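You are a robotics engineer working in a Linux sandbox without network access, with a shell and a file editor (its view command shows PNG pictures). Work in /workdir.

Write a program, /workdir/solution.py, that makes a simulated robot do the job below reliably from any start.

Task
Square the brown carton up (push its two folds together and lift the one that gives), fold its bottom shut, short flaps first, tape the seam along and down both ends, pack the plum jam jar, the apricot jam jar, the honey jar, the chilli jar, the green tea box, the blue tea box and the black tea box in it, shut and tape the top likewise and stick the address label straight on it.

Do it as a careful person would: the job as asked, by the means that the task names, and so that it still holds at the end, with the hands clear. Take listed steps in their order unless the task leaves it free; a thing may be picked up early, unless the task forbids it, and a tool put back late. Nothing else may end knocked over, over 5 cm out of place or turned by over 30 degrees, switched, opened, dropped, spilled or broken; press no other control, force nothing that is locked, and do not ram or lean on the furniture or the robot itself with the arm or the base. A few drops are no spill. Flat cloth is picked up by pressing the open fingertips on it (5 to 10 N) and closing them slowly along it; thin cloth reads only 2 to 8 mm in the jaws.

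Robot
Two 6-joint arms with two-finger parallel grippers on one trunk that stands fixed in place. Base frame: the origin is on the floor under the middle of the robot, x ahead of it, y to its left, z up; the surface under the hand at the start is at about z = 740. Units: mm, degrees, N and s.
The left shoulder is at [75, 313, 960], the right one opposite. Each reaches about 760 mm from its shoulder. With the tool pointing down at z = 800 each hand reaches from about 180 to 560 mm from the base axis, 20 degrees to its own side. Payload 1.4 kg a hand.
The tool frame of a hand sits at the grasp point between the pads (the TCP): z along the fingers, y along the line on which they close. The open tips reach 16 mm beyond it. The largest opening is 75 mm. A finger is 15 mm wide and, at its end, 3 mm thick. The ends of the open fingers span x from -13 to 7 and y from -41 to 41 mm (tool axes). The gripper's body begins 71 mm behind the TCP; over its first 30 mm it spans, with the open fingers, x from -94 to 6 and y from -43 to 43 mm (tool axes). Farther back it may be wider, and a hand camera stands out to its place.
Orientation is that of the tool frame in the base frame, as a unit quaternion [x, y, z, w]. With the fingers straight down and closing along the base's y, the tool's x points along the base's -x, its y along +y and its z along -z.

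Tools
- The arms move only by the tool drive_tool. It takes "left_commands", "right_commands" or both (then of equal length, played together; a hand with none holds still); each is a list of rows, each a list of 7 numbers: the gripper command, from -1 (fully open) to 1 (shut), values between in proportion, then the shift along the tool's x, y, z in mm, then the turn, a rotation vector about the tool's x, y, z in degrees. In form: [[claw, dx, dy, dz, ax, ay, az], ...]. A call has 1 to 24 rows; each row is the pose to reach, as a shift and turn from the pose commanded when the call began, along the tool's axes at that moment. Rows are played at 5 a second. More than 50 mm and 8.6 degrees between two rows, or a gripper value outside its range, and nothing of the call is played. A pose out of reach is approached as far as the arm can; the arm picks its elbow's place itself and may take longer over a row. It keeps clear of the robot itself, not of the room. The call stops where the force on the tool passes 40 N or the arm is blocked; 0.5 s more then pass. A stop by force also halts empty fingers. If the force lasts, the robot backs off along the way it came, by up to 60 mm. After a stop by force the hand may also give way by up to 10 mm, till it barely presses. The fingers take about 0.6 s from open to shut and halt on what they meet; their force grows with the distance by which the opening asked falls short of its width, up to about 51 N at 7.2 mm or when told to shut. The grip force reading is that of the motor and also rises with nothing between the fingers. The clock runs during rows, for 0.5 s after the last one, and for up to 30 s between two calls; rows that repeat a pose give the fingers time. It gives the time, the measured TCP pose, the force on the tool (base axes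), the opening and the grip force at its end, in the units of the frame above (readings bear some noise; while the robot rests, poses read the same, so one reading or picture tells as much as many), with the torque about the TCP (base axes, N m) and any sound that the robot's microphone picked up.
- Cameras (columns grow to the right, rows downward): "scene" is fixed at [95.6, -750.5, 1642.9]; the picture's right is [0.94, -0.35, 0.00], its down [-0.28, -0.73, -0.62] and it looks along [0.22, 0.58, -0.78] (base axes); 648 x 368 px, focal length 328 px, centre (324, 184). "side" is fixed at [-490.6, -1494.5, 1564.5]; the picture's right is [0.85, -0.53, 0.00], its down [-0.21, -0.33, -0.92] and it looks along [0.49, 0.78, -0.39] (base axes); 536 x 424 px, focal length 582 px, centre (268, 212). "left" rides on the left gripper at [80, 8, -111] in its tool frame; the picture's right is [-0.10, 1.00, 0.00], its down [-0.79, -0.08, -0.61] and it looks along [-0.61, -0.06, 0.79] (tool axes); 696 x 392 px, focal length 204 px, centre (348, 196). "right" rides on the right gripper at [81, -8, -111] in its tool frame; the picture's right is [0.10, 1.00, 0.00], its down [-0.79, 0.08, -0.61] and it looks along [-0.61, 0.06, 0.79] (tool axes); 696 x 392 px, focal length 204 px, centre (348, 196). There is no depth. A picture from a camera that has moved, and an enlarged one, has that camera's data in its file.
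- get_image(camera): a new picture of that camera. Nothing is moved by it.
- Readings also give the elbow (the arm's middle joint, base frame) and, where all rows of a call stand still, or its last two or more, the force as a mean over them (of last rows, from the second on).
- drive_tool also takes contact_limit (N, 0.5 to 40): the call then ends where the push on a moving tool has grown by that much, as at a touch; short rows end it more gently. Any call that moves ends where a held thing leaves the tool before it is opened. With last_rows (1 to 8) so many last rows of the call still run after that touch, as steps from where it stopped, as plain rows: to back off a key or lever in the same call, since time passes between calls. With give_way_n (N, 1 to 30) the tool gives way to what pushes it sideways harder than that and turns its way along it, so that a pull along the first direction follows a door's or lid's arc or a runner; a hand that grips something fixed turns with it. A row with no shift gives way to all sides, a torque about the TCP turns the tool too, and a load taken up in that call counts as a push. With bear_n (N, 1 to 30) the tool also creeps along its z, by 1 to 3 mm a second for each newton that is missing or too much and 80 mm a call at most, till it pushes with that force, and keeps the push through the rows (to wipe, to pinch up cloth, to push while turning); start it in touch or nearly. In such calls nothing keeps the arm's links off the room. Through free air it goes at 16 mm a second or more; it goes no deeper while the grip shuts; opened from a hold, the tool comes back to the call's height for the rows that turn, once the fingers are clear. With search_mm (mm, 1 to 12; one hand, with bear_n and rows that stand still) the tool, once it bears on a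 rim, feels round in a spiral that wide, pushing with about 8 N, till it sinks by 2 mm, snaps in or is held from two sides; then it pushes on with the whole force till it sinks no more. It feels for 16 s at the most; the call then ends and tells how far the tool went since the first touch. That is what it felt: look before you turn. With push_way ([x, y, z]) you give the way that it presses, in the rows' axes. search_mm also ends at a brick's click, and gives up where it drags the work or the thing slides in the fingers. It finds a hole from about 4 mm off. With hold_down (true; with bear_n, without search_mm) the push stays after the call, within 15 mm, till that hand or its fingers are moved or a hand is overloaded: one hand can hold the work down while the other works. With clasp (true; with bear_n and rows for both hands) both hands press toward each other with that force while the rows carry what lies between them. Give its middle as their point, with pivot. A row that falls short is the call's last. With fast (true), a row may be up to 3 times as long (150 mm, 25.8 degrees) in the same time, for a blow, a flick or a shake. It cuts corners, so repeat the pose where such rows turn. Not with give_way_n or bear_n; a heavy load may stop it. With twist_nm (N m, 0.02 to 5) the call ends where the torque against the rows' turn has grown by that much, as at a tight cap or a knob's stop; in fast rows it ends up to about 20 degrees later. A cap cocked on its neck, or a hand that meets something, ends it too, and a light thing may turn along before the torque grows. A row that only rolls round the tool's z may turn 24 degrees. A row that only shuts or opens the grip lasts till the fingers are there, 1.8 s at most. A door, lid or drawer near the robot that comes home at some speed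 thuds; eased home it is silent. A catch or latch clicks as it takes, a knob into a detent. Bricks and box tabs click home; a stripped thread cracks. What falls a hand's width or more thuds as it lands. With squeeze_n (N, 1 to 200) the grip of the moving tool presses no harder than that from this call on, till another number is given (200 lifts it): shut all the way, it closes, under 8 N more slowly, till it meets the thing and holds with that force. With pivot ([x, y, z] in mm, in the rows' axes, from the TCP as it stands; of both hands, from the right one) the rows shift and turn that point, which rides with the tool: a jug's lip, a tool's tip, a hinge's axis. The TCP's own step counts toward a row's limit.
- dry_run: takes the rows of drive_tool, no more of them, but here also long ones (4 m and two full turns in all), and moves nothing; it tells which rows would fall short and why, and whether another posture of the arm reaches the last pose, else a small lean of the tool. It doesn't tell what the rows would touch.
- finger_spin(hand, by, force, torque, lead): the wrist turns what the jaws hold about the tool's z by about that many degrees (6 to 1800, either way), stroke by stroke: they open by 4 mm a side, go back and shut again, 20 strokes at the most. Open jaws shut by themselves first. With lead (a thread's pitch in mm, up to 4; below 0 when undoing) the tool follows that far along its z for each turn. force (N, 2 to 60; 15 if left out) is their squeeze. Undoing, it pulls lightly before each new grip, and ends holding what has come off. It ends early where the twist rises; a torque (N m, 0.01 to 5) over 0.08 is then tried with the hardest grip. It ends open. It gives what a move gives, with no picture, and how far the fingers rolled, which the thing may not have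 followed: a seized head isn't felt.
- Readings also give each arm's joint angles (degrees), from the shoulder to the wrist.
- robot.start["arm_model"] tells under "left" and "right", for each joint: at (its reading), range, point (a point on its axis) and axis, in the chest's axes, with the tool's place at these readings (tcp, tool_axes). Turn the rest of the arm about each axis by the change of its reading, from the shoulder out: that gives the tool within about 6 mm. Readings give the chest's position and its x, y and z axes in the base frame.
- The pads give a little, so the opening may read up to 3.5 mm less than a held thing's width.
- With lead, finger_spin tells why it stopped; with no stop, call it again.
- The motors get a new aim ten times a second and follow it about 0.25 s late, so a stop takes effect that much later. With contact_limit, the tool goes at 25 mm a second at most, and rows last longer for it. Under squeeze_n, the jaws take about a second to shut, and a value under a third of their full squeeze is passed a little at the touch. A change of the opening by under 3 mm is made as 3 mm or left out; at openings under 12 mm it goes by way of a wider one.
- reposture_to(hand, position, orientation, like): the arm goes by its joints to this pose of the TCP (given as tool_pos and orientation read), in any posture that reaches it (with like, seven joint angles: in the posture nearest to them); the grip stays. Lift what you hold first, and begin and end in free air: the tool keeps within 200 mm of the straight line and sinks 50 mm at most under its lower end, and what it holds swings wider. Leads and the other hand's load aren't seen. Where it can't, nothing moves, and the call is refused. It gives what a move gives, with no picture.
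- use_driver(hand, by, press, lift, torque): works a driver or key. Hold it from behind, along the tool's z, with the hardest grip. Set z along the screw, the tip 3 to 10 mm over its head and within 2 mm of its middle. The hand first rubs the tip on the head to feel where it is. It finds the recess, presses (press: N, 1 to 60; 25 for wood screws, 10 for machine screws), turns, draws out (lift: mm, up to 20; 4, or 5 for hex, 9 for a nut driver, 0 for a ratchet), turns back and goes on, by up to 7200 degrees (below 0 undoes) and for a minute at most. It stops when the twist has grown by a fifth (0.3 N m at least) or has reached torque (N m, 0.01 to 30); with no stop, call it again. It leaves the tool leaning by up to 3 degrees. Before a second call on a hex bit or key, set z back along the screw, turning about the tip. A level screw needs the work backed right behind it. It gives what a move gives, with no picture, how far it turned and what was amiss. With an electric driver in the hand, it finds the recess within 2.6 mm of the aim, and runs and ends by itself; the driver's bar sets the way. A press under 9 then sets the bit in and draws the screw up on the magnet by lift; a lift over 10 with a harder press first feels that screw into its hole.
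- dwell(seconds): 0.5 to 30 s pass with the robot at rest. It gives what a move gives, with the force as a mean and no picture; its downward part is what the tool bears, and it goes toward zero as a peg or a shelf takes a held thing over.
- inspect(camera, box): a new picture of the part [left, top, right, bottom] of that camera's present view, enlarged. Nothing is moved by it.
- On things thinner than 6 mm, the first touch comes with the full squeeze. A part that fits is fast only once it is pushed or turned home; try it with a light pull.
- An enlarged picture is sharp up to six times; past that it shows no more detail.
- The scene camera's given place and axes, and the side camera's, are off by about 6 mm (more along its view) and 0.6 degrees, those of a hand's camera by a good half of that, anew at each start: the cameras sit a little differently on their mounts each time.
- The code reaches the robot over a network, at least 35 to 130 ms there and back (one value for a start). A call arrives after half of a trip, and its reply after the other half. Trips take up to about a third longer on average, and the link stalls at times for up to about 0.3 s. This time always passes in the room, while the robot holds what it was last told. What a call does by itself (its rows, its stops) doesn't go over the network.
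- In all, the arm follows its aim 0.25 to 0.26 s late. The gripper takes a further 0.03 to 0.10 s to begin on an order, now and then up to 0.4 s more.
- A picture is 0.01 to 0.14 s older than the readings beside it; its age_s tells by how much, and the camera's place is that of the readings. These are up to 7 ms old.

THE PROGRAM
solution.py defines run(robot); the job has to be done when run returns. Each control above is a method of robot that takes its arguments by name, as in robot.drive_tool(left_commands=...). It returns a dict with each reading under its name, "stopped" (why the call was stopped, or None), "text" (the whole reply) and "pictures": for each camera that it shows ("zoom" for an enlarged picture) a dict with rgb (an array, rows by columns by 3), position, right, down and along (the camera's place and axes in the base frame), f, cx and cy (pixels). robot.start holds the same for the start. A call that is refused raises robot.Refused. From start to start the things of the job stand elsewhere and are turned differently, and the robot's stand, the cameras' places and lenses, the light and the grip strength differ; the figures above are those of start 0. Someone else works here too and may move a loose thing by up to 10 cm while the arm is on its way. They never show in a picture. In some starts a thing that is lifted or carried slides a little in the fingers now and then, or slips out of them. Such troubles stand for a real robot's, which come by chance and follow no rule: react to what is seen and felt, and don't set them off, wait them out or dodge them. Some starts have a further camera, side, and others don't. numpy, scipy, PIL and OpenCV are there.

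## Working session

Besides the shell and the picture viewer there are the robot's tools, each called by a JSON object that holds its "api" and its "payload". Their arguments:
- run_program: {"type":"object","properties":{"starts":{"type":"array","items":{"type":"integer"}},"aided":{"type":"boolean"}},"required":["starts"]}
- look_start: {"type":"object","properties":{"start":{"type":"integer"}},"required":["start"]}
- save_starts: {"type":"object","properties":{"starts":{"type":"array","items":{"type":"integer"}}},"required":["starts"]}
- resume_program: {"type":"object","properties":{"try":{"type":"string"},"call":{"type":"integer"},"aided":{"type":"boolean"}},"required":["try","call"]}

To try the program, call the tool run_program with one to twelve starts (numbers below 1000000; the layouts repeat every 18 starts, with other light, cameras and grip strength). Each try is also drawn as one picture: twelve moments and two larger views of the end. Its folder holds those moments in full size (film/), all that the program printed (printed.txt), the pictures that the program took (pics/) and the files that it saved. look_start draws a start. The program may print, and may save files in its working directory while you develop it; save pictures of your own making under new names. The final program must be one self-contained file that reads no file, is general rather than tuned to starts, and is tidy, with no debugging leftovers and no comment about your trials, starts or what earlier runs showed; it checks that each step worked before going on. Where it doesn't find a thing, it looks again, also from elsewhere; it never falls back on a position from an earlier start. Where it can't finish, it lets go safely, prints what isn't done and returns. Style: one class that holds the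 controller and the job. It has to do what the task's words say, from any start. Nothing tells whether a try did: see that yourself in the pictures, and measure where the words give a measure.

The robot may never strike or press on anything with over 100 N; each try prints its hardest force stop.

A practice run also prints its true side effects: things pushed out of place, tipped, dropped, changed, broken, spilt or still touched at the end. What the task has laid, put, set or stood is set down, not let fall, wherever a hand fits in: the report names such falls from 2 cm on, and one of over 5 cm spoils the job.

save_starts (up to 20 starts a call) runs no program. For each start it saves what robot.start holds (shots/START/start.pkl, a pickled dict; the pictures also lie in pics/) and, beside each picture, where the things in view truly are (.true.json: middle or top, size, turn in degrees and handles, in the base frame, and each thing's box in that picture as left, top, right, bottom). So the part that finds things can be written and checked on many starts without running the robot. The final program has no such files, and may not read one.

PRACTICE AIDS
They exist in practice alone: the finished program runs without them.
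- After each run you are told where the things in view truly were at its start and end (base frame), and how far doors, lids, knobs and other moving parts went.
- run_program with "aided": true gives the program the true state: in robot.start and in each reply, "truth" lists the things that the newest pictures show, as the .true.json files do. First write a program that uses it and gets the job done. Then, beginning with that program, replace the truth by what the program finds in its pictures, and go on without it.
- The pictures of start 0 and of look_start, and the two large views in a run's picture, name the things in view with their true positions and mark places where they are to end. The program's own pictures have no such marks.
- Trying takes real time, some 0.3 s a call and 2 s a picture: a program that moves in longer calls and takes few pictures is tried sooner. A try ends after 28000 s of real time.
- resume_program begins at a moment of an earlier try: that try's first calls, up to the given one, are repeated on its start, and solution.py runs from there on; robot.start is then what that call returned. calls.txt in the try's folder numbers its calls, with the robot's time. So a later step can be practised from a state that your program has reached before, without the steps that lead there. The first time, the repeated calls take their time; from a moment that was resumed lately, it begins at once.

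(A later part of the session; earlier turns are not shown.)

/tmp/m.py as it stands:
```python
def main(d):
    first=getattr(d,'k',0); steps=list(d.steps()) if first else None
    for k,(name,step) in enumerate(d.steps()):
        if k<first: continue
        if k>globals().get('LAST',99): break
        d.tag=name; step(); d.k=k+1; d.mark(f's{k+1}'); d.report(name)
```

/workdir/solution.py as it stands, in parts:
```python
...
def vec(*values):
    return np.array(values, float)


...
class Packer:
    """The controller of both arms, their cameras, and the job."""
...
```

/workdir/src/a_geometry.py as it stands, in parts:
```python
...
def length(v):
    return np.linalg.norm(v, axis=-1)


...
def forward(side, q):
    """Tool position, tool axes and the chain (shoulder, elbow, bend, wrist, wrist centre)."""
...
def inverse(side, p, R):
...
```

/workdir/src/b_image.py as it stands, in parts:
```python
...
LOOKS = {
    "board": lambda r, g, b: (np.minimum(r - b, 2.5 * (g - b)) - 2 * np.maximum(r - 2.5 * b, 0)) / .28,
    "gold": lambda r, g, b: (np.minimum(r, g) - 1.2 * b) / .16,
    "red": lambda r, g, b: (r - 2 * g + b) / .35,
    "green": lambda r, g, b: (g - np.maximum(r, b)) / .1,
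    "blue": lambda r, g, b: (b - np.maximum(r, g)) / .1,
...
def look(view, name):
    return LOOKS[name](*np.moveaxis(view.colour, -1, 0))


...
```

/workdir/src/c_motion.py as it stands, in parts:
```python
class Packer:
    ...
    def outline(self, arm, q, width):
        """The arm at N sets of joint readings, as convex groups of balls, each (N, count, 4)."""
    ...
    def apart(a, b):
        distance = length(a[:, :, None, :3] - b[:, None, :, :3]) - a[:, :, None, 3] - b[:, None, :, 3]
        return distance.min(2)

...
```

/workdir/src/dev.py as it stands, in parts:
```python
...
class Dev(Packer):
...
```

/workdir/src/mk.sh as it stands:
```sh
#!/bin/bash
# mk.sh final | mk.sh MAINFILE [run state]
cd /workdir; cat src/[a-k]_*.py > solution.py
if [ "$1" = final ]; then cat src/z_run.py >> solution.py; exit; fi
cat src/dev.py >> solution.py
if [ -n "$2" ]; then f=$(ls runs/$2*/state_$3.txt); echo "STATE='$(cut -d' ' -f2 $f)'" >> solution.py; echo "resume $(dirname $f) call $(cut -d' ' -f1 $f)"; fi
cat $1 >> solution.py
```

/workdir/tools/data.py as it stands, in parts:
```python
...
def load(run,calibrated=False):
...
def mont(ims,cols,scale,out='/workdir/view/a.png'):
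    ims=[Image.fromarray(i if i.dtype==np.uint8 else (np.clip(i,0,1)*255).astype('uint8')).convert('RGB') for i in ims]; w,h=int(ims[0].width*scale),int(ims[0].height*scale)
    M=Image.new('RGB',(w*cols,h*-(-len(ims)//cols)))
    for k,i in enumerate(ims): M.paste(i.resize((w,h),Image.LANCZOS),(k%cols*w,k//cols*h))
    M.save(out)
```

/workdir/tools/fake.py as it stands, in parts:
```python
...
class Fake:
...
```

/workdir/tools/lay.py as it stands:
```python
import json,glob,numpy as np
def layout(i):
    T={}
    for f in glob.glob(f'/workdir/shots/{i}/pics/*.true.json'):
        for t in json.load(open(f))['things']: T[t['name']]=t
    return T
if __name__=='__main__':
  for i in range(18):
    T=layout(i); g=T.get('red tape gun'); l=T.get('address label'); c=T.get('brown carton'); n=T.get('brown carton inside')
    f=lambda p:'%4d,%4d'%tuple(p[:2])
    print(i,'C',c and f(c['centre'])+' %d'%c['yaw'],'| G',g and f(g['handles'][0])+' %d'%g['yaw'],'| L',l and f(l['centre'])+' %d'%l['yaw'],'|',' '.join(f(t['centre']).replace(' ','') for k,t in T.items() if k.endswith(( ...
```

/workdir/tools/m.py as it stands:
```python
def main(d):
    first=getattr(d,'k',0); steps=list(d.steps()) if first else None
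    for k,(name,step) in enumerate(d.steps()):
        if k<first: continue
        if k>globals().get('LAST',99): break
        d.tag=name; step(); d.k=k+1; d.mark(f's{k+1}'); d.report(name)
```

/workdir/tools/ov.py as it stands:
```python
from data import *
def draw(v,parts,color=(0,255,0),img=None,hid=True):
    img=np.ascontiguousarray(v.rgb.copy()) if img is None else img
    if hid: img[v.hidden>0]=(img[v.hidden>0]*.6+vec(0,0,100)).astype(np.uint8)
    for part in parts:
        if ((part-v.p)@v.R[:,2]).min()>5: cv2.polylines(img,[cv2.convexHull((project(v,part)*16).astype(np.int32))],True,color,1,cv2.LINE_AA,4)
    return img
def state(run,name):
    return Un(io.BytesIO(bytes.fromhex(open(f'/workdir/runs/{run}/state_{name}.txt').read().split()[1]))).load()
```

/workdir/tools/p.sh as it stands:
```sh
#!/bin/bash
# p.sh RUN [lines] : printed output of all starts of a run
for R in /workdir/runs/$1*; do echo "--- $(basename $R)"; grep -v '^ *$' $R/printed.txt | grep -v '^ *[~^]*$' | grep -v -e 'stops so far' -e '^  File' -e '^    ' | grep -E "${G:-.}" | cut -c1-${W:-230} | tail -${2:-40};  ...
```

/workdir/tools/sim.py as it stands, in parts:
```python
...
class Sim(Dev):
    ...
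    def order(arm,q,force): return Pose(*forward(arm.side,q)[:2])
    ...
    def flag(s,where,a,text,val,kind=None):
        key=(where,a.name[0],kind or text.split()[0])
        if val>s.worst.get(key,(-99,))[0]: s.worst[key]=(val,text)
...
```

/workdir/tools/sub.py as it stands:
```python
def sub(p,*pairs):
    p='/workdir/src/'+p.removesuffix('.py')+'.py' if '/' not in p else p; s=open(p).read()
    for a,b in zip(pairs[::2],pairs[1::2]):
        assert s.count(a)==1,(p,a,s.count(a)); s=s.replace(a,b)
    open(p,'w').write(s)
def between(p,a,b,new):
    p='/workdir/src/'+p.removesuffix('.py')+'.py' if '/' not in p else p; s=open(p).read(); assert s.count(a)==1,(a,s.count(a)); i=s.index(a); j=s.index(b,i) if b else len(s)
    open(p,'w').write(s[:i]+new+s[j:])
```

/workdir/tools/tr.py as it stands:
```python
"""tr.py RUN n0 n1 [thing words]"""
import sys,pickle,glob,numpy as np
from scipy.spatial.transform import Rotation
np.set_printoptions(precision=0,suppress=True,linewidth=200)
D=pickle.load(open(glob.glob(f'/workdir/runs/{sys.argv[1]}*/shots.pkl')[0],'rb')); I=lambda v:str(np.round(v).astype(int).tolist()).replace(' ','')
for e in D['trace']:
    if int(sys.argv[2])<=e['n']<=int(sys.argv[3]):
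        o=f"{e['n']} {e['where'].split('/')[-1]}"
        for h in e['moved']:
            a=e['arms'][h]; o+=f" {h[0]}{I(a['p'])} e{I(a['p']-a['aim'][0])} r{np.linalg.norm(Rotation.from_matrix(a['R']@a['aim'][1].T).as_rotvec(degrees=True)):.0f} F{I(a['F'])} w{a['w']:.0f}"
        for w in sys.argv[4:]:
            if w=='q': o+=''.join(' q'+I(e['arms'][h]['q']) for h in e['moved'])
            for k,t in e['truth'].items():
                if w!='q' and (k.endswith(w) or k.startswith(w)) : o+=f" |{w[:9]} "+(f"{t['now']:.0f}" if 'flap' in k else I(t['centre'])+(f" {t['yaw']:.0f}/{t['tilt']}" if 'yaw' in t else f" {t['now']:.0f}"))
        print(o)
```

View /workdir/view/a.png

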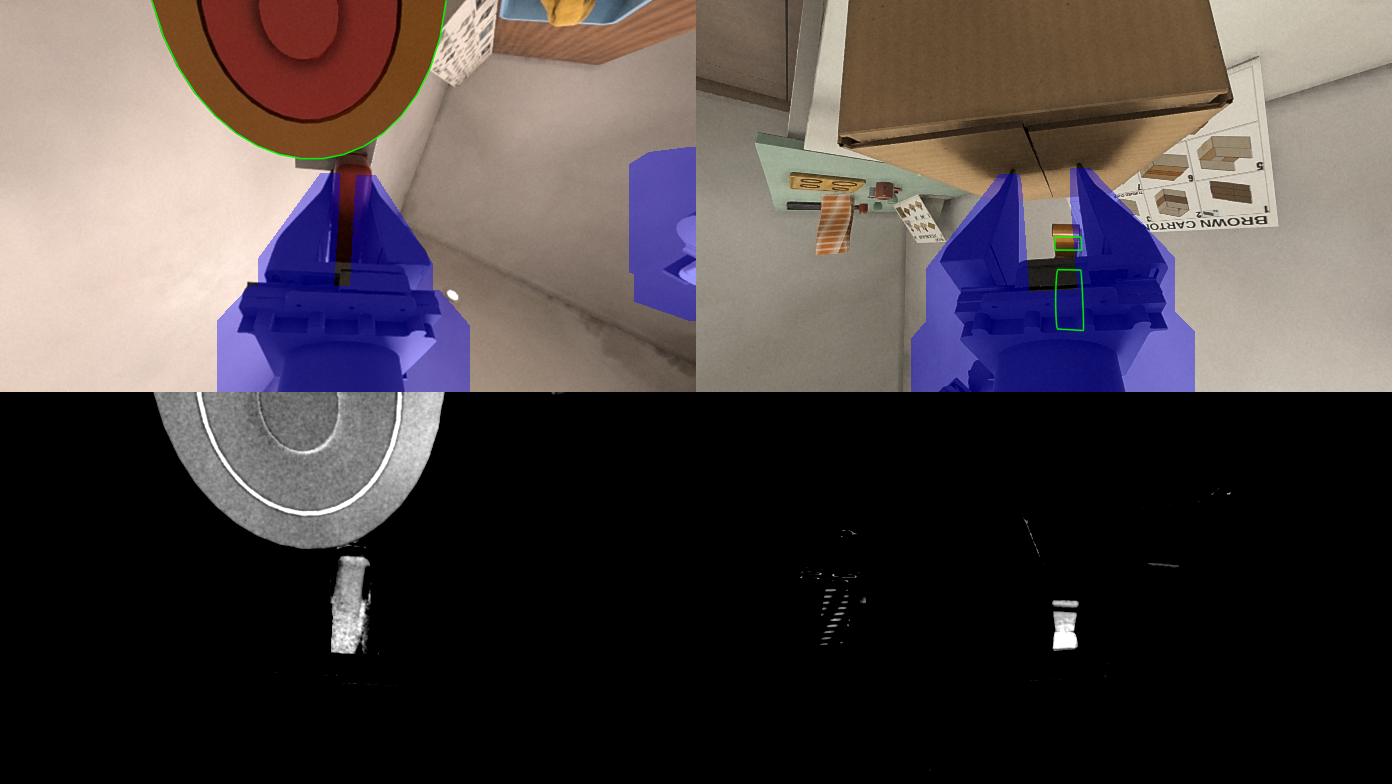

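```bash
cd /workdir
python3 tools/tr.py 071_start48 293 320 "brown carton back wall" | cut -c1-220; python3 tools/tr.py 071_start49 290 330 "brown carton back wall" | grep -e clasp -e bring | cut -c1-220;  G='carton|==' tools/p.sh 071_start49 60 | head -22
```

```text
293 move:896 r[282,-156,983] e[-5,-2,0] r1 F[0,0,2] w0
294 move:896 l[462,69,986] e[0,-2,3] r0 F[-3,0,-1] w0 |brown car [474,-10,876] 92
295 clasp:1405 l[447,51,871] e[-1,1,-2] r1 F[1,1,1] w0 r[300,-136,869] e[-2,-2,-4] r3 F[0,-1,1] w0 |brown car [474,-10,876] 92
296 settle:804 r[306,-130,880] e[4,4,7] r1 F[0,0,-1] w0 |brown car [474,-10,876] 92
297 clasp:1407 l[433,34,869] e[-2,-1,-4] r1 F[6,4,0] w0 r[312,-119,870] e[-2,0,-4] r1 F[-4,-6,-1] w0 |brown car [475,-10,876] 92
298 bring:1411 l[436,48,923] e[0,0,9] r1 F[0,7,2] w0 r[437,-148,917] e[1,0,3] r1 F[0,-6,2] w0 |brown car [445,34,872] 92
299 bring:1414 l[437,74,913] e[1,1,-1] r1 F[3,-1,1] w0 r[437,-172,916] e[1,1,2] r0 F[-3,0,-1] w0 |brown car [378,36,864] 92
300 bring:1415 l[432,118,973] e[0,0,0] r1 F[2,0,1] w0 r[431,-218,973] e[0,0,-1] r1 F[3,0,0] w0 |brown car [378,36,864] 92
301 move:896 l[388,66,1036] e[1,0,-2] r0 F[0,0,-1] w0 |brown car [378,36,864] 92
303 move:896 l[296,319,1022] e[1,-1,2] r0 F[2,0,1] w0
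304 move:896 r[369,-157,1052] e[0,2,2] r1 F[0,0,-2] w0
306 move:896 r[294,-321,1020] e[-1,-1,0] r0 F[2,0,1] w0
307 move:896 r[338,-194,977] e[-3,-2,-2] r1 F[2,0,1] w0
308 move:896 l[323,95,978] e[-1,2,-2] r1 F[1,-1,1] w0 |brown car [378,36,864] 92
309 clasp:1405 l[325,69,864] e[3,1,-1] r9 F[1,0,1] w0 r[338,-166,863] e[3,1,-2] r9 F[-1,-1,2] w0 |brown car [378,36,864] 92
310 settle:804 l[329,65,868] e[6,-3,3] r8 F[-1,1,1] w0 r[340,-168,869] e[4,-1,3] r9 F[0,0,-1] w0 |brown car [378,36,864] 92
311 clasp:1407 l[329,49,863] e[5,0,-2] r6 F[-1,7,0] w0 r[337,-148,863] e[3,-1,-2] r10 F[2,-7,0] w0 |brown car [381,35,864] 92
312 bring:1411 l[416,48,867] e[-1,1,34] r8 F[-3,6,1] w0 r[414,-147,868] e[-4,1,36] r7 F[-2,-5,1] w0 |brown car [403,34,871] 92
313 bring:1411 l[422,48,839] e[5,0,6] r1 F[0,5,1] w0 r[418,-147,836] e[0,1,3] r1 F[-1,-6,2] w0 |brown car [416,34,863] 92
314 bring:1414 l[418,73,833] e[0,1,1] r1 F[2,-1,-1] w0 r[417,-172,834] e[0,1,2] r1 F[-2,1,0] w0 |brown car [416,34,863] 92
315 bring:1415 l[410,119,893] e[-1,1,1] r1 F[3,0,0] w0 r[411,-218,892] e[-1,0,0] r1 F[2,0,1] w0 |brown car [416,34,863] 92
316 move:896 l[389,103,980] e[1,-1,1] r0 F[-3,0,-1] w0 |brown car [416,34,863] 92
318 move:896 l[293,322,1022] e[-2,2,2] r0 F[1,0,1] w0
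319 move:896 r[351,-186,991] e[-2,0,0] r1 F[0,-1,0] w0
298 clasp:1405 l[457,62,873] e[-1,-1,0] r0 F[0,0,1] w0 r[331,-138,869] e[-1,-2,-4] r1 F[0,0,1] w0 |brown car [469,11,876] 90
300 clasp:1407 l[445,48,868] e[-2,2,-5] r1 F[6,6,-1] w0 r[341,-120,871] e[-1,-1,-2] r0 F[-4,-6,1] w0 |brown car [469,10,876] 90
301 bring:1411 l[433,48,920] e[-3,1,6] r1 F[0,7,3] w0 r[435,-147,920] e[-1,1,6] r1 F[0,-5,1] w0 |brown car [431,38,870] 90
302 bring:1414 l[438,72,913] e[2,-1,-1] r0 F[3,0,0] w0 r[437,-174,916] e[1,-1,2] r1 F[-3,2,-1] w0 |brown car [420,37,864] 90
303 bring:1415 l[431,117,974] e[0,0,1] r1 F[2,-1,1] w0 r[431,-218,972] e[0,0,-1] r1 F[2,0,1] w0 |brown car [420,37,864] 90
312 clasp:1405 l[386,69,861] e[-1,0,-4] r1 F[1,0,2] w0 r[382,-167,861] e[0,-1,-4] r2 F[1,0,1] w0 |brown car [420,37,864] 90
314 clasp:1407 l[389,48,865] e[3,-1,0] r1 F[0,7,2] w0 r[380,-148,860] e[-2,-1,-5] r2 F[1,-6,1] w0 |brown car [420,36,864] 90
315 bring:1411 l[414,47,863] e[-3,0,30] r7 F[-2,4,-1] w0 r[414,-148,863] e[-4,-1,30] r7 F[-2,-4,-1] w0 |brown car [381,36,829] 90
316 bring:1411 l[417,47,833] e[0,0,0] r0 F[0,4,1] w0 r[417,-148,832] e[0,0,0] r1 F[0,-5,1] w0 |brown car [386,36,797] 90
317 bring:1414 l[417,73,829] e[0,0,-3] r1 F[3,0,-1] w0 r[419,-173,835] e[2,-1,2] r0 F[-3,0,0] w0 |brown car [386,36,792] 90
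318 bring:1415 l[410,118,892] e[-1,0,0] r1 F[1,0,0] w0 r[410,-217,891] e[-2,1,-2] r1 F[1,-1,1] w0 |brown car [386,36,792] 90
--- 071_start49
  table {'near': np.float64(280.0), 'middle': np.float64(5.0)} carton [475.2  35.   -0.2] | chilli e=[11. -1.] z=771; plum e=[15.  0.] z=771; apricot e=[12. -2.] z=771; honey e=[ 9. -2.] z=771; green e=[12.  0.] z=774 yaw e=3; blu
== finding the things: n=75 t=145 shots=33
  [132|41] carton [472  34   0] d=[-4 -1  0] s=0.63 true [463.  35. 747.] yaw 0 wall 2 bb0 fb0 lb0 rb0 bt0 ft0 lt0 rt0
  [152|43] carton [484  -7   0  -2  -2   0  -1   0] d=[13 -3  0] s=0.89 true [471.  -6. 828.] yaw 0 wall 88 bb0 fb0 lb0 rb0 bt0 ft0 lt0 rt0
== squaring the carton up: n=152 t=320 shots=43
  [167|45] carton [418 -57  13  -5   0   1  -2   2] d=[ 3 -2  3] s=0.80 true [404. -58. 876.] yaw 13 wall 86 bb0 fb0 lb0 rb0 bt0 ft0 lt0 rt0
== standing it bottom up: n=167 t=352 shots=45
  [187|47] carton [418 -56   9   4   2   0   0   1] d=[ 3 -1 -1] s=0.82 true [402. -57. 876.] yaw 10 wall 94 bb0 fb0 lb0 rb0 bt0 ft0 lt0 rt0
  [202|49] carton [418 -57   8   0  71  73  -1   2] d=[ 0 -2 -1] s=0.68 true [402. -58. 876.] yaw 9 wall 90 bb0 fb0 lb73 rb72 bt0 ft0 lt0 rt0
  [242|51] carton [425 -56  55   0  91  86  85  95] d=[0 9 1] s=0.84 true [414. -56. 876.] yaw 56 wall 90 bb90 fb90 lb90 rb90 bt0 ft0 lt0 rt0
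== folding the bottom: n=242 t=528 shots=51
  [295|54] carton [438 -64  58   0  91  82  89  95] d=[13 -8  3] s=0.85 true [422. -62. 876.] yaw 58 wall 90 bb90 fb90 lb90 rb90 bt0 ft1 lt0 rt0
== taping the bottom: n=295 t=651 shots=54
  [309|56] carton [428 -49  89   0  -3  -2   3   1] d=[-20   1  -1] s=0.69 true [419. -50. 864.] yaw 55 wall 90 bb90 fb90 lb90 rb90 bt0 ft1 lt0 rt0
  [324|58] carton [400 -50  91   0   0   1  -2  -1] d=[-15   0   1] s=0.75 true [387. -51. 792.] yaw -90 wall 90 bb90 fb90 lb90 rb90 bt0 ft1 lt0 rt1
== turning it upright: n=324 t=711 shots=58
  [340|60] carton [399  27  51   0   0   3   0   0] d=[ 4 -4 -1] s=0.80 true [385.  28. 792.] yaw 51 wall 90 bb90 fb90 lb90 rb90 bt0 ft1 lt0 rt1
== sliding it to the goods: n=340 t=738 shots=60
  [350|62] carton [397  28  51   0   1   2  -2   2] d=[-2  2  0] s=0.89 true [385.  28. 792.] yaw 51 wall 90 bb90 fb90 lb90 rb90 bt0 ft1 lt0 rt1
  [368|64] carton [397  28  51   0   1   2  -2   2] d=[0 0 0] s=0.90 true [385.  28. 792.] yaw 51 wall 90 bb90 fb90 lb90 rb90 bt0 ft1 lt0 rt1
  [405|68] carton [398  28  51   0   1   2  -2   3] d=[ 1 -1  0] s=0.89 true [385.  28. 792.] yaw 51 wall 90 bb90 fb90 lb90 rb90 bt0 ft1 lt0 rt1
```

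```bash
cd /workdir; cat > /tmp/a.py <<'E'
import pickle,glob,sys
sys.path.insert(0,'/workdir')
from solution import *
for f in sorted(glob.glob('/workdir/runs/0[67]*/shots.pkl')):
    D=pickle.load(open(f,'rb')); T={}
    for e in D.get('trace',[]):
        T.update(e['truth']); w=e['where']
        if (w.startswith('tumble/bring') or w.startswith('tumble/clasp')) and 'brown carton' in e['truth'] and len(e['moved'])==2:
            t=e['truth']['brown carton']; tips=[e['arms'][h]['p']+16*e['arms'][h]['R'][:,2] for h in e['moved']]
            if t['centre'][2]>850 and f.split('/')[3] in ('071_start48','071_start49','071_start43','066_start51'): print(f.split('/')[3],e['n'],w[7:],tips[0].round(),tips[1].round(),t['centre'],t['yaw'],t['tilt'],[ (k[13:],v['centre']) for k,v in e['truth'].items() if k[13:] in('left wall','right wall')])
E
python3 /tmp/a.py | cut -c1-230 | awk '$2>230'
```

```text
071_start43 296 clasp:1405 [435.  68. 864.] [ 317. -113.  858.] [364.0, -118.0, 876.0] -34.0 90 []
071_start43 298 clasp:1407 [423.  54. 859.] [330. -95. 860.] [366.0, -118.0, 877.0] -34.0 90 []
071_start43 299 bring:1411 [432.  36. 908.] [ 435. -139.  904.] [448.0, -138.0, 863.0] 90.0 89 []
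071_start43 300 bring:1414 [435.  62. 903.] [ 437. -161.  906.] [448.0, -138.0, 863.0] 90.0 89 []
071_start43 301 bring:1415 [435. 106. 965.] [ 434. -209.  961.] [448.0, -138.0, 863.0] 90.0 89 [('left wall', [448.0, -53.0, 985.0])]
071_start43 310 clasp:1405 [416.  59. 859.] [ 412. -154.  856.] [448.0, -138.0, 863.0] 90.0 89 []
071_start43 312 clasp:1407 [420.  39. 861.] [ 418. -136.  861.] [450.0, -135.0, 863.0] 90.0 89 []
071_start48 295 clasp:1405 [444.  39. 861.] [ 311. -132.  858.] [361.0, -143.0, 876.0] -39.0 90 []
071_start48 297 clasp:1407 [431.  22. 859.] [ 323. -114.  859.] [362.0, -142.0, 877.0] -39.0 90 []
071_start48 298 bring:1411 [435.  37. 911.] [ 436. -137.  905.] [440.0, -140.0, 872.0] 172.0 88 []
071_start48 299 bring:1414 [435.  63. 901.] [ 436. -161.  904.] [374.0, -138.0, 864.0] 82.0 88 [('left wall', [375.0, -55.0, 986.0])]
071_start48 300 bring:1415 [435. 107. 962.] [ 435. -207.  961.] [374.0, -138.0, 863.0] 89.0 88 [('left wall', [376.0, -55.0, 985.0])]
071_start48 309 clasp:1405 [336.  59. 856.] [ 346. -154.  857.] [374.0, -138.0, 863.0] 89.0 88 []
071_start48 311 clasp:1407 [340.  39. 856.] [ 345. -136.  856.] [376.0, -139.0, 863.0] 89.0 88 []
071_start48 312 bring:1411 [415.  37. 855.] [ 413. -136.  857.] [402.0, -140.0, 872.0] 172.0 92 []
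071_start48 313 bring:1411 [420.  37. 827.] [ 415. -136.  825.] [414.0, -139.0, 864.0] 89.0 92 []
071_start48 314 bring:1414 [415.  63. 822.] [ 415. -161.  823.] [414.0, -139.0, 864.0] 89.0 92 []
071_start48 315 bring:1415 [413. 108. 882.] [ 414. -207.  881.] [414.0, -139.0, 864.0] 89.0 92 [('right wall', [415.0, -48.0, 985.0])]
071_start49 298 clasp:1405 [456.  49. 863.] [ 341. -132.  858.] [376.0, -136.0, 876.0] -32.0 90 []
071_start49 300 clasp:1407 [444.  35. 858.] [ 352. -114.  860.] [377.0, -136.0, 876.0] -32.0 90 []
071_start49 301 bring:1411 [432.  38. 908.] [ 434. -136.  908.] [431.0, -136.0, 869.0] 177.0 90 []
071_start49 302 bring:1414 [437.  61. 901.] [ 436. -163.  904.] [418.0, -137.0, 863.0] 89.0 90 []
071_start49 303 bring:1415 [435. 107. 963.] [ 435. -207.  961.] [418.0, -137.0, 863.0] 89.0 90 [('left wall', [419.0, -51.0, 985.0])]
071_start49 312 clasp:1405 [396.  58. 856.] [ 393. -157.  855.] [418.0, -137.0, 863.0] 89.0 90 []
071_start49 314 clasp:1407 [399.  37. 860.] [ 391. -137.  855.] [419.0, -137.0, 863.0] 89.0 90 []
```

```bash
cd /workdir; cat > /tmp/g.py <<'E'
import sys; sys.path.insert(0,'/workdir/tools')
from ov import *
LOOKS['tape']=lambda r,g,b:(r-2.2*b)/(r+.1)/.45
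ims=[]
for run,ks in (('071_start49',(52,53)),('071_start48',(54,55)),('071_start43',None),('071_start52',(76,77))):
    d,V=load(run,True)
    vs=[v for v in V if v.tag=='taping the bottom'][-2:]
    for v in vs: ims+=[v.rgb,look(v,'tape')]
mont(ims,4,.6)
E
python3 /tmp/g.py
```

```text
(no output)
```

View /workdir/view/a.png

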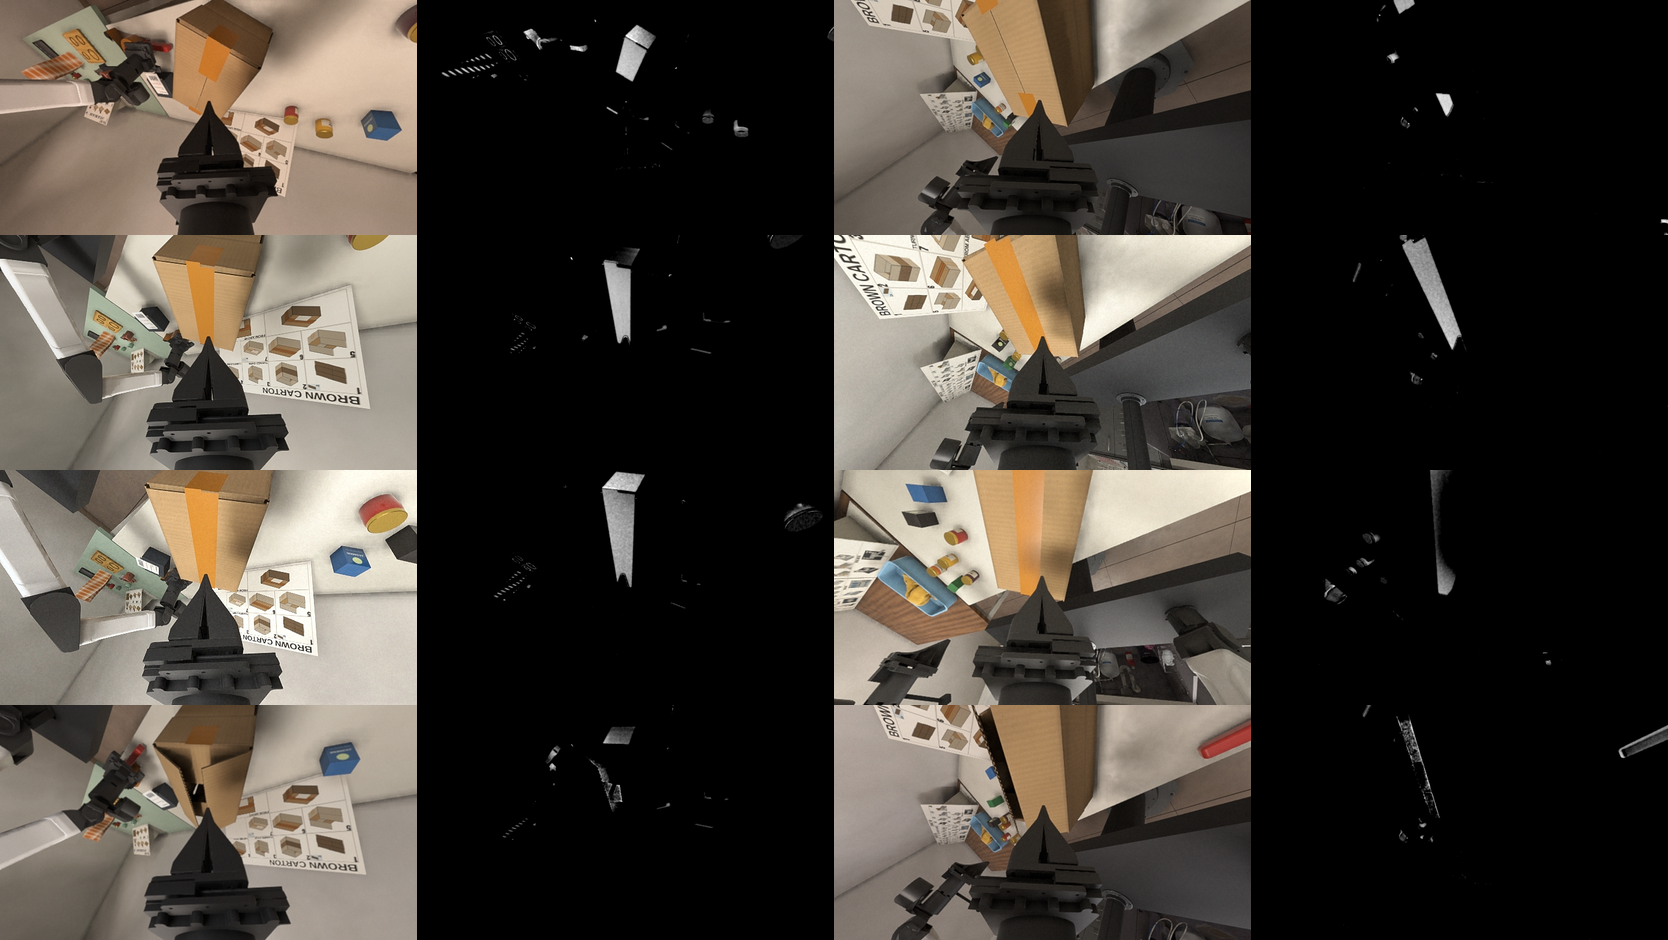

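```bash
cd /workdir; cat tools/sim.py tools/fake.py tools/s.sh; python3 tools/tr.py 071_start43 536 541 q | cut -c1-250
```

```text
"""offline dry run with ideal perception: python3 tools/sim.py LAYOUT..."""
import sys,os,pickle,glob,time,traceback; sys.path.insert(0,'/workdir'); sys.path.insert(0,'/workdir/tools')
from fake import *
import solution
TABLES={0:(220,-150),1:(165,55),2:(265,0),3:(265,-45),4:(215,-45),5:(265,0)}
def truth(i):
    for f in sorted(glob.glob('/workdir/runs/*_start*/shots.pkl')):
        if int(f.split('start')[1].split('/')[0])%18==i:
            D=pickle.load(open(f,'rb'))
            if len(D['shots'])>20:
                T={}
                for s in D['shots'][:34]:
                    for k,t in s['truth'].items(): T.setdefault(k,t)
                if 'red tape gun' in T: return T,D['shots'][-1].get('table')
    return None,None
class Sim(Dev):
    def __init__(s,i):
        s.i=i; s.log=[]; super().__init__(Fake(i)); s.worst={}
    @staticmethod
    def order(arm,q,force): return Pose(*forward(arm.side,q)[:2])
    def pose(s,arm): return s.true_pose(arm,s.joints(arm))
    def settle(s,*a): s.robot.t+=.7
    def resume(s,arm): pass
    def mark(s,n): pass
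    def photo(s,arm): s.robot.t+=.2; return None
    def jaws(s,arm,width,squeeze=200):
        super().jaws(arm,width,squeeze)
        if width==0:
            w=getattr(s,'expect',3); s.expect=3; s.robot.r[arm.name+'_gripper_width']=w; return w
        return width
    def take(s,arm,thing,pose,width,*a,**k): s.expect=width-1.5; s.was=thing.name; super().take(arm,thing,pose,width,*a,**k)
    def check_hold(s,arm): pass
    def survey(s):
        T,tab=truth(s.i); s.rest(s.right,s.left); t=T['brown carton inside']; v=level(t['yaw']+90.); u=np.cross(Z,v); C=vec(*t['top'])+44.6*v-85*u
        s.carton=SimpleNamespace(name='carton',x=vec(C[0],C[1],t['yaw']+90),stance=None)
        s.table=SimpleNamespace(**tab) if tab else SimpleNamespace(near=TABLES[s.i][0],middle=TABLES[s.i][1])
        if os.environ.get('NEAR'): s.table.near=int(os.environ['NEAR'])
        g=T['red tape gun']; s.gun=SimpleNamespace(name='gun',x=vec(*g['handles'][0][:2],g['yaw'])); s.gun.home=s.gun.x
        l=T['address label']; s.label=SimpleNamespace(name='label',x=vec(*l['centre'][:2],l['yaw']+90))
        for k,t in T.items():
            if k.endswith((' jar','tea box')): s.goods.append(SimpleNamespace(name=k,look='gold' if k.endswith('jar') else k.split()[0],size=JAR[0] if k.endswith('jar') else TEA[0],floor=0.,packed=False,x=vec(*t['centre'][:2],t['yaw'])))
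        s.surveyed=True; s.robot.t+=110
    def locate(s,*a,**k): pass
    def check_good(s,*a): pass
    def go(s,left=None,right=None,**k):
        fr=[f for f in traceback.extract_stack() if f.filename.endswith('solution.py') and f.name not in('go','work','drive','move','approach','attempt','roll','rest','photos','views_of','<lambda>')]
        where=f'{fr[-1].name}:{fr[-1].lineno}' if fr else '?'
        old={a.name:a.aim for a in s.arms}; super().go(left,right,**k)
        if not s.surveyed: return
        ways={a.name:([w] if isinstance(w,Pose) else list(w)) for a,w in zip(s.arms,(left,right)) if w is not None}
        n=len(next(iter(ways.values()))); Q={}
        for a in s.arms:
            W=[old[a.name]]+ways.get(a.name,[a.aim]*n); W=[w._replace(grip=a.aim.grip) if w.grip is None else w for w in W]
            P=[between(x,y,t) for x,y in zip(W,W[1:]) for t in((.5,1) if n>4 else(.25,.5,.75,1))]
            q=vec(*[s.solve(a,p) for p in P]); Q[a.name]=np.hstack(s.outline(a,q,a.aim.grip))
            if a.name not in ways: continue
            got=s.true_pose(a,q); miss=length(got.p-vec(*[p.p for p in P])).max(); rm=max(length(rotvec(r@p.R.T)) for r,p in zip(got.R,P))
            if miss>2 or rm>4: kk=np.argmin(slack(q)); s.flag(where,a,f'miss {miss:.0f}mm {rm:.0f}deg q={q[kk].round().astype(int)}',miss+rm)
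            balls=Q[a.name]; front=np.hstack(s.outline(a,q,a.aim.grip)[:-3])
            c=min(gap(front,PLATFORM).min()-18,gap(front,MAST).min()-30)
            if c<0: s.flag(where,a,f'body {c:.0f}',-c)
            cm=[Packer.order(a,qq,p.force) for qq,p in zip(q,P)]; cam=vec(*[np.r_[c.p+c.R@hand_balls(a.side,0)[-1][-1,:3],0] for c in cm]); c=gap(cam,PLATFORM).min()
            if c<62: s.flag(where,a,f'cam {c:.0f}',-c)
            items=[(f'env{j}',b) for j,b in enumerate(s.surroundings())]+[(g.name,good_block(g)) for g in s.goods if g is not a.held and not g.packed]+[('gun',b) for b in gun_blocks(s.gun.x) if a.held is not s.gun]+[('feeder',block_at(s.label.x,(12,0,38),(75,60,38)))]
            for name,b in items:
                c=gap(balls,b).min()
                if c<2 and not (name=='feeder' and fr[-1].name=='take_label') and not (fr[-1].name=='put' and name==getattr(s,'was',None)): s.flag(where,a,f'{name} {c:.0f}',-c,name)
        c=s.apart(Q['left'],Q['right']).min()
        if c<8: s.flag(where,s.left,f'arms {c:.0f}',-c)
    def flag(s,where,a,text,val,kind=None):
        key=(where,a.name[0],kind or text.split()[0])
        if val>s.worst.get(key,(-99,))[0]: s.worst[key]=(val,text)
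    def move_gun(s,x): print('   gun',s.gun.x,'->',x); super().move_gun(x)
    def set_aside(s,g): x=g.x; super().set_aside(g); print('   aside',g.name,x,'->',g.x)
def simulate(i,last=99,first=0):
    d=Sim(i)
    for k,(name,step) in enumerate(d.steps()):
        if k>last: break
        t=time.process_time(); d.worst={}
        try: step()
        except Exception: print(i,name,traceback.format_exc()[-700:]); return d
        if k==0: print('layout',i,vars(d.table),'C',d.carton.x,'G',d.gun.x,'L',d.label.x)
        txt='; '.join(f'{w} {h} {v[1]}' for (w,h,_),v in d.worst.items())
        if txt or os.environ.get('V'): print(f' {k} {name} t={d.robot.t:.0f} cpu={time.process_time()-t:.0f}: {txt}')
    print(' total',round(d.robot.t),'calls',d.n)
    return d
if __name__=='__main__':
    for i in sys.argv[1:]: simulate(int(i),int(os.environ.get('LAST',99)))
"""offline stand-in robot: perfect tracking, blank pictures"""
import sys,pickle,numpy as np; sys.path.insert(0,'/workdir'); sys.path.insert(0,'/workdir/tools')
from solution import *
from lay import layout
class Fake:
    class Refused(Exception): pass
    def __init__(s,i):
        s.start=dict(pickle.load(open(f'/workdir/shots/{i}/start.pkl','rb'))); s.start['truth']=list(layout(i).values()); s.r=dict(s.start); s.r['truth']=[]; s.t=0
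        s.mount={}
        for h in('left','right'):
            R=Rotation.from_quat(s.r[h+'_orientation']).as_matrix(); c=s.start['pictures'][h]; s.mount[h]=(R.T@(c['position']-s.r[h+'_tool_pos']),R.T@camera_axes(c))
    def drive_tool(s,**kw):
        s.r=dict(s.r); s.r['text']=''
        for h in('left','right'):
            if h+'_commands' in kw:
                rows=kw[h+'_commands']; assert len(rows)<=24; row=rows[-1]; R=Rotation.from_quat(s.r[h+'_orientation'])
                s.r[h+'_tool_pos']=s.r[h+'_tool_pos']+R.apply(row[1:4]); s.r[h+'_orientation']=(R*Rotation.from_rotvec(row[4:],degrees=True)).as_quat(); s.r[h+'_gripper_width']=(1-row[0])*37.5
        s.t+=len(rows)*.2+.6; s.r['time']=s.t; return s.r
    def dwell(s,seconds): s.t+=seconds; s.r['text']=''; return s.r
    def pic(s,h):
        R=Rotation.from_quat(s.r[h+'_orientation']).as_matrix(); c=dict(s.start['pictures'][h]); A=R@s.mount[h][1]
        c.update(position=s.r[h+'_tool_pos']+R@s.mount[h][0],right=A[:,0],down=A[:,1],along=A[:,2]); return c
    def get_image(s,camera): return dict(s.r,pictures={camera:s.pic(camera)})
    def inspect(s,camera,box): return dict(s.r,pictures={'zoom':s.pic(camera)})
#!/bin/bash
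cd /workdir; timeout 570 python3 tools/sim.py "$@" | sed 's/crease_short_flaps:[0-9]* r miss [34]mm[^;]*; //g; s/fold_bottom:[0-9]* l miss 3mm 5deg[^;]*//' | grep -v ': $' | grep -v "${H:-zzz}"
536 hold_short_flaps:1523 l[358,-6,840] e[-5,2,-6] r1 F[0,-1,4] w50 q[50,18,139,-33,101,6]
537 settle:804 r[451,-60,920] e[1,-2,2] r1 F[-2,-1,-2] w75 q[31,34,74,53,83,-21]
538 hold_short_flaps:1525 r[434,-52,851] e[2,-7,-4] r1 F[0,-1,3] w75 q[34,36,88,38,85,-19]
539 hold_short_flaps:1527 l[309,26,930] e[1,-5,7] r2 F[1,-1,0] w50 r[432,-52,834] e[-1,-7,-11] r2 F[1,1,8] w75 q[54,-10,144,-12,105,9] q[34,37,89,36,85,-20]
540 fold_top:1587 l[300,-60,973] e[1,-1,53] r2 F[-1,2,0] w45 q[63,5,112,16,110,17]
```

```bash
cd /workdir; cat > /tmp/a.py <<'E'
import sys; sys.path.insert(0,'/workdir/tools')
from ov import *
names='f1 f2 body motor camera j5 wrist fore bend upper'.split()
d=Dev(Fake(7))
def dist(ql,qr,wl,wr):
    L=d.outline(d.left,ql[None],wl); R=d.outline(d.right,qr[None],wr)
    return sorted((round(d.apart(a,b).min()),n,m) for a,n in zip(L,names) for b,m in zip(R,names))[:3]
rows=[]
for f in sorted(glob.glob('/workdir/runs/07*/shots.pkl')):
    D=pickle.load(open(f,'rb'))
    for e in D.get('trace',[]):
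        a,b=e['arms']['left'],e['arms']['right']
        if length(a['p']-b['p'])>330: continue
        m=dist(a['q'],b['q'],a['w'],b['w'])
        if m[0][0]<32: c=dist(inverse(-1,*a['command'][:2]),inverse(1,*b['command'][:2]),a['w'],b['w']); rows.append((m[0][0],f.split('/')[3],e['n'],e['where'],m[:2],c[:1]))
for r in sorted(rows)[:30]: print(*r[1:])
D=pickle.load(open('/workdir/runs/071_start43/shots.pkl','rb')); e=D['trace'][-1]; a,b=e['arms']['left'],e['arms']['right']
print(dist(a['q'],b['q'],a['w'],b['w']),dist(a['q'],inverse(1,*b['command'][:2]),a['w'],b['w']), e['n'])
e=D['trace'][-2]; print([x.errors for x in (state('071_start43','s9')['left'],state('071_start43','s9')['right'])])
E
python3 /tmp/a.py
```

```text
070_start44 264 fold_bottom/hold_short_flaps:1519 [(9, 'f1', 'f1'), (25, 'f2', 'f1')] [(6, 'f1', 'f1')]
071_start52 334 fold_bottom/hold_short_flaps:1525 [(10, 'f1', 'f1'), (21, 'f2', 'f1')] [(8, 'f1', 'f1')]
071_start43 211 fold_bottom/hold_short_flaps:1525 [(13, 'f1', 'f1'), (27, 'f2', 'f1')] [(10, 'f1', 'f1')]
071_start48 212 fold_bottom/hold_short_flaps:1525 [(14, 'f1', 'f1'), (25, 'f2', 'f1')] [(9, 'f1', 'f1')]
071_start51 196 fold_bottom/hold_short_flaps:1525 [(15, 'f1', 'f1'), (28, 'f1', 'body')] [(13, 'f1', 'f1')]
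071_start43 240 fold_bottom/shut_far_flap:1542 [(17, 'f1', 'f1'), (28, 'f2', 'f1')] [(68, 'j5', 'f1')]
071_start52 364 fold_bottom/shut_far_flap:1542 [(17, 'f1', 'f1'), (19, 'f2', 'f1')] [(53, 'j5', 'f1')]
071_start43 538 fold_top/hold_short_flaps:1525 [(18, 'f1', 'f1'), (30, 'f2', 'f1')] [(16, 'f1', 'f1')]
070_start44 271 fold_bottom/pinch_flap:1531 [(20, 'f1', 'f1'), (26, 'f2', 'f1')] [(38, 'f1', 'f1')]
071_start49 553 fold_top/hold_short_flaps:1525 [(20, 'f1', 'f1'), (25, 'f2', 'f1')] [(23, 'f2', 'f1')]
071_start49 208 fold_bottom/hold_short_flaps:1525 [(23, 'f1', 'f1'), (34, 'f2', 'f1')] [(23, 'f1', 'f1')]
070_start44 261 fold_bottom/hold_short_flaps:1516 [(25, 'f1', 'f1'), (38, 'f2', 'f1')] [(30, 'f1', 'f1')]
070_start44 262 fold_bottom/hold_short_flaps:1517 [(25, 'f1', 'f1'), (36, 'body', 'f1')] [(40, 'f1', 'f1')]
071_start48 241 fold_bottom/shut_far_flap:1542 [(25, 'f1', 'f1'), (41, 'f2', 'f1')] [(69, 'f2', 'f1')]
071_start43 239 main/fold_bottom:1580 [(26, 'f2', 'f1'), (33, 'f1', 'f1')] [(45, 'f2', 'f1')]
071_start52 362 main/fold_bottom:1580 [(26, 'f2', 'f1'), (36, 'f1', 'f1')] [(36, 'f2', 'f1')]
070_start44 293 fold_bottom/shut_far_flap:1536 [(28, 'f1', 'f1'), (37, 'f2', 'f1')] [(71, 'f2', 'f1')]
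071_start52 363 fold_bottom/settle:804 [(28, 'f2', 'f1'), (39, 'f1', 'f1')] [(36, 'f2', 'f1')]
070_start44 292 main/fold_bottom:1574 [(29, 'f2', 'f1'), (38, 'f1', 'f1')] [(46, 'f2', 'f1')]
071_start43 540 main/fold_top:1587 [(29, 'f1', 'fore'), (34, 'f2', 'fore')] [(38, 'j5', 'fore')]
071_start48 210 fold_bottom/hold_short_flaps:1523 [(30, 'f1', 'f1'), (39, 'f2', 'f1')] [(46, 'f1', 'f1')]
071_start48 240 main/fold_bottom:1580 [(30, 'f1', 'f1'), (32, 'f2', 'f1')] [(49, 'f2', 'f1')]
071_start51 194 fold_bottom/hold_short_flaps:1523 [(30, 'f1', 'f1'), (41, 'f2', 'f1')] [(44, 'f1', 'f1')]
[(29, 'f1', 'fore'), (34, 'f2', 'fore'), (37, 'body', 'fore')] [(22, 'f1', 'fore'), (22, 'f2', 'fore'), (30, 'body', 'fore')] 540
[array([-0.8, -1.2,  0.1,  0.3, -0.4,  1. , -0.4, -2.8, -4.5, -0.2,  2.1,  6.5, -0. , -0.5, -0.1]), array([-0.7, -0.2,  1. , -1.6, -0.3, -1. , -0.3,  3.9,  8.3,  5.6,  4.3, -0.2,  0.4,  0.2, -0.2])]
```

```bash
cd /workdir; cat >> /tmp/a.py <<'E'
for arm,x in ((d.left,a),(d.right,b)):
    print(x['q'],forward(arm.side,x['q'])[2])
    for g,n in zip(d.outline(arm,x['q'][None],x['w']),names): print(n,g[0,0],g[0,-1])
E
sed -i 's/^for f in sorted(glob.glob(.*/for f in []:/' /tmp/a.py; python3 /tmp/a.py
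```

```text
[(29, 'f1', 'fore'), (34, 'f2', 'fore'), (37, 'body', 'fore')] [(22, 'f1', 'fore'), (22, 'f2', 'fore'), (30, 'body', 'fore')] 540
[array([-0.8, -1.2,  0.1,  0.3, -0.4,  1. , -0.4, -2.8, -4.5, -0.2,  2.1,  6.5, -0. , -0.5, -0.1]), array([-0.7, -0.2,  1. , -1.6, -0.3, -1. , -0.3,  3.9,  8.3,  5.6,  4.3, -0.2,  0.4,  0.2, -0.2])]
[ 62.6   4.7 112.2  15.6 109.9  17. ] (array([ 69.2, 282.2, 960. ]), array([  79.2,  262.9, 1223.1]), array([ 108.2,  207.1, 1258.5]), array([ 192.3,   44.9, 1165.7]), array([ 217.4,   -3.5, 1115.8]))
f1 [323.6 -50.2 971.2   2.5] [ 286.7  -10.  1017.9   13. ]
f2 [293.6 -90.5 970.9   2.5] [ 244.3  -67.2 1017.5   13. ]
body [ 270.8  -79.2 1089.9   14. ] [ 268.9   -5.1 1034.6   14. ]
motor [ 250.   -27.5 1082.6   29. ] [ 217.6   -3.7 1115.6   29. ]
camera [ 215.7   -1.8 1047.9    8. ] [187.5  29.4 989.9  16. ]
j5 [ 233.   -33.5 1152.6   38. ] [ 239.2  -45.5 1167.4   38. ]
wrist [ 192.3   44.9 1165.7   30. ] [ 217.4   -3.5 1115.8   30. ]
fore [ 108.2  207.1 1258.5   36. ] [ 192.3   44.9 1165.7   36. ]
bend [  79.2  262.9 1223.1   42. ] [ 108.2  207.1 1258.5   42. ]
upper [ 69.2 282.2 960.   35. ] [  79.2  262.9 1223.1   35. ]
[ 33.6  37.1  89.1  36.1  84.6 -19.6] (array([  76.7, -288.9,  960. ]), array([ 209.2, -200.7, 1170.6]), array([ 265.6, -163.2, 1195.3]), array([ 403.3,  -71.6, 1074.2]), array([ 422. ,  -59.1, 1003.8]))
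f1 [403.5 -22.2 820.4   2.5] [381.9 -32.  888.2  13. ]
f2 [468.1 -69.2 821.8   2.5] [463.5 -91.3 890.   13. ]
body [482.3 -27.6 935.8  14. ] [395.6 -49.  912.   14. ]
motor [432.6 -46.2 954.2  29. ] [ 422.2  -59.  1003.6   29. ]
camera [400.5 -90.5 947.6   8. ] [ 368.6 -148.6  920.5   16. ]
j5 [ 461.7  -32.8 1019.    38. ] [ 477.6  -22.2 1025.1   38. ]
wrist [ 403.3  -71.6 1074.2   30. ] [ 422.   -59.1 1003.8   30. ]
fore [ 265.6 -163.2 1195.3   36. ] [ 403.3  -71.6 1074.2   36. ]
bend [ 209.2 -200.7 1170.6   42. ] [ 265.6 -163.2 1195.3   42. ]
upper [  76.7 -288.9  960.    35. ] [ 209.2 -200.7 1170.6   35. ]
```

```bash
cd /workdir; cat > /tmp/a.py <<'E'
import sys; sys.path.insert(0,'/workdir/tools')
from ov import *
names='f1 f2 body motor camera j5 wrist fore bend upper'.split()
d=Dev(Fake(7))
D=pickle.load(open('/workdir/runs/071_start43/shots.pkl','rb')); e=D['trace'][-1]; A,B=e['arms']['left'],e['arms']['right']
L=d.outline(d.left,A['q'][None],45); R=d.outline(d.right,B['q'][None],75)
print(np.array([[d.apart(a,b).min() for b in R] for a in L]).round())
print(L[0].shape,R[7].shape,L[0][0,:3],R[7][0])
E
python3 /tmp/a.py
```

```text
[[ 84. 151.  76.  71.  79.  98.  43.  29. 128. 173.]
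 [116. 173. 108. 105.  89. 143.  81.  34.  84. 112.]
 [160. 230. 154. 105. 155. 120.  63.  37.  79. 109.]
 [193. 253. 182. 134. 175. 154. 101.  69. 106. 135.]
 [199. 286. 206. 182. 212. 204. 164. 143. 174. 191.]
 [252. 303. 239. 175. 225. 189. 123.  39.  44.  85.]
 [239. 302. 230. 181. 225. 196. 142.  98. 113. 140.]
 [293. 359. 286. 235. 286. 242. 192. 142. 145. 175.]
 [447. 523. 446. 413. 470. 410. 374. 329. 323. 352.]
 [392. 492. 410. 422. 456. 425. 412. 392. 389. 414.]]
(1, 15, 4) (1, 5, 4) [[323.5 -50.3 971.2   2.5]
 [319.  -46.9 964.2   2.5]
 [320.4 -46.2 985.6   4. ]] [[ 265.6 -163.2 1195.3   36. ]
 [ 300.  -140.3 1165.1   36. ]
 [ 334.5 -117.4 1134.8   36. ]
 [ 368.9  -94.5 1104.5   36. ]
 [ 403.3  -71.6 1074.2   36. ]]
```

```bash
cd /workdir; cat > /tmp/e.py <<'E'
import sys; sys.path.insert(0,'/workdir/tools')
from sub import *
sub('/workdir/tools/sim.py',"""        c=s.apart(Q['left'],Q['right']).min()
        if c<8: s.flag(where,s.left,f'arms {c:.0f}',-c)
""","""        c=s.apart(Q['left'],Q['right']).min()
        if c<8: s.flag(where,s.left,f'arms {c:.0f}',-c)
        c=min(s.apart(C['left'],C['right'][:,-17:]).min(),s.apart(C['right'],C['left'][:,-17:]).min())
        if c<52: s.flag(where,s.left,f'links {c:.0f}',-c)
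""","Q={}","Q={}; C={}","            if a.name not in ways: continue\n","            C[a.name]=np.hstack(s.outline(a,vec(*[inverse(a.side,*Packer.order(a,qq,p.force)[:2]) for qq,p in zip(q,P)]),a.aim.grip))\n            if a.name not in ways: continue\n")
E
python3 /tmp/e.py; src/mk.sh tools/m.py; time tools/s.sh 7 13; grep -n "" solution.py | sed -n '1583,1600p' | cut -c1-110
```

```text
layout 7 {'near': np.float64(265.0), 'middle': np.float64(-45.0)} C [414.2 -10.9   6. ] G [ 377. -324.   -3.] L [ 443. -494.   35.]
   gun [ 377. -324.   -3.] -> [ 540. -320.  -70.]
   aside green tea box [468. 256.   6.] -> [420. 440. 100.]
   aside apricot jam jar [382. 265.  22.] -> [320. 420. 100.]
 3 folding the bottom t=450 cpu=2: crease_short_flaps:1512 r miss 5mm 12deg q=[-6 22 67 86 60 79]; hold_short_flaps:1527 l links 37; 
   aside black tea box [648. 313.  52.] -> [540. 300. 250.]
   aside blue tea box [ 669.  217. -124.] -> [520. 220. 230.]
 9 folding the top t=1002 cpu=1: hold_short_flaps:1527 l links 50; fold_top:1587 l links 25; fold_top:1588 l links 39; fold_top:1591 l links 25; fold_top:1592 l links 28; shut_far_flap:1542 l cam 62
 10 taping the top t=1120 cpu=1: tape:1682 l links 51
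   gun [ 540. -320.  -70.] -> [ 377. -324.   -3.]
 total 1244 calls 456
layout 13 {'near': np.float64(280.0), 'middle': np.float64(5.0)} C [462.6  35.    0. ] G [ 383. -279.    0.] L [ 513. -405.    0.]
   gun [ 383. -279.    0.] -> [ 380. -360. -100.]
   aside black tea box [533. 327.  30.] -> [520. 400. 100.]
   aside green tea box [649.  94.  85.] -> [400. 400. 210.]
 3 folding the bottom t=443 cpu=2: crease_short_flaps:1512 r miss 5mm 12deg q=[-6 22 67 86 60 79]; hold_short_flaps:1527 l links 37; 
   aside chilli jar [640. 175. 151.] -> [520. 180.  80.]
   aside honey jar [ 683.  284. -160.] -> [540. 300. 260.]
   aside blue tea box [ 625.  387. -177.] -> [520. 380. 100.]
 9 folding the top t=1049 cpu=1: hold_short_flaps:1527 l links 50; fold_top:1587 l links 25; fold_top:1588 l links 39; fold_top:1591 l links 25; fold_top:1592 l links 28; shut_far_flap:1542 l cam 62
 10 taping the top t=1169 cpu=1: tape:1682 l links 51
   gun [ 380. -360. -100.] -> [ 383. -279.    0.]
 total 1300 calls 462
1583:    def fold_top(self):
1584:        """Likewise on the packed carton, which is heavy enough for the long flaps to be pushed over."""
1585:        self.crease_short_flaps(102.5, right_top_flap, 106)
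1586:        self.hold_short_flaps(60, 11)
1587:        self.work([sweeping(NEAR, 0, 0, 50, 12), sweeping(NEAR, 0, 0, 0, 12)], settle=1)
1588:        self.work([sweeping(NEAR, *stage) for stage in ((0, 0), (8, 6), (20, 8), (33, 8), (45, 8), (54, 8
1589:                  step=8, hold=2)
1590:        self.free_short_flaps()
1591:        self.work([sweeping(NEAR, *stage) for stage in ((62, 9), (75, 10), (88, 11))], step=8, hold=1)
1592:        self.work(right=holding(88, 0, 30), settle=1)
1593:        self.work(right=[holding(88), holding(90, 14)], step=10, hold=1)
1594:        self.work([sweeping(NEAR, 88), sweeping(NEAR, 88, 0, 100), sweeping(FAR, 0, 0, 50, 12),
1595:                   sweeping(FAR, 0, 0, 0, 12)], settle=1)
1596:        self.shut_far_flap(0)
1597:
1598:    # ------------------------------------------------------------ the tape gun
1599:
1600:    def gun_room(self, places, grip):
real	0m30.286s
user	0m30.280s
sys	0m0.188s
```

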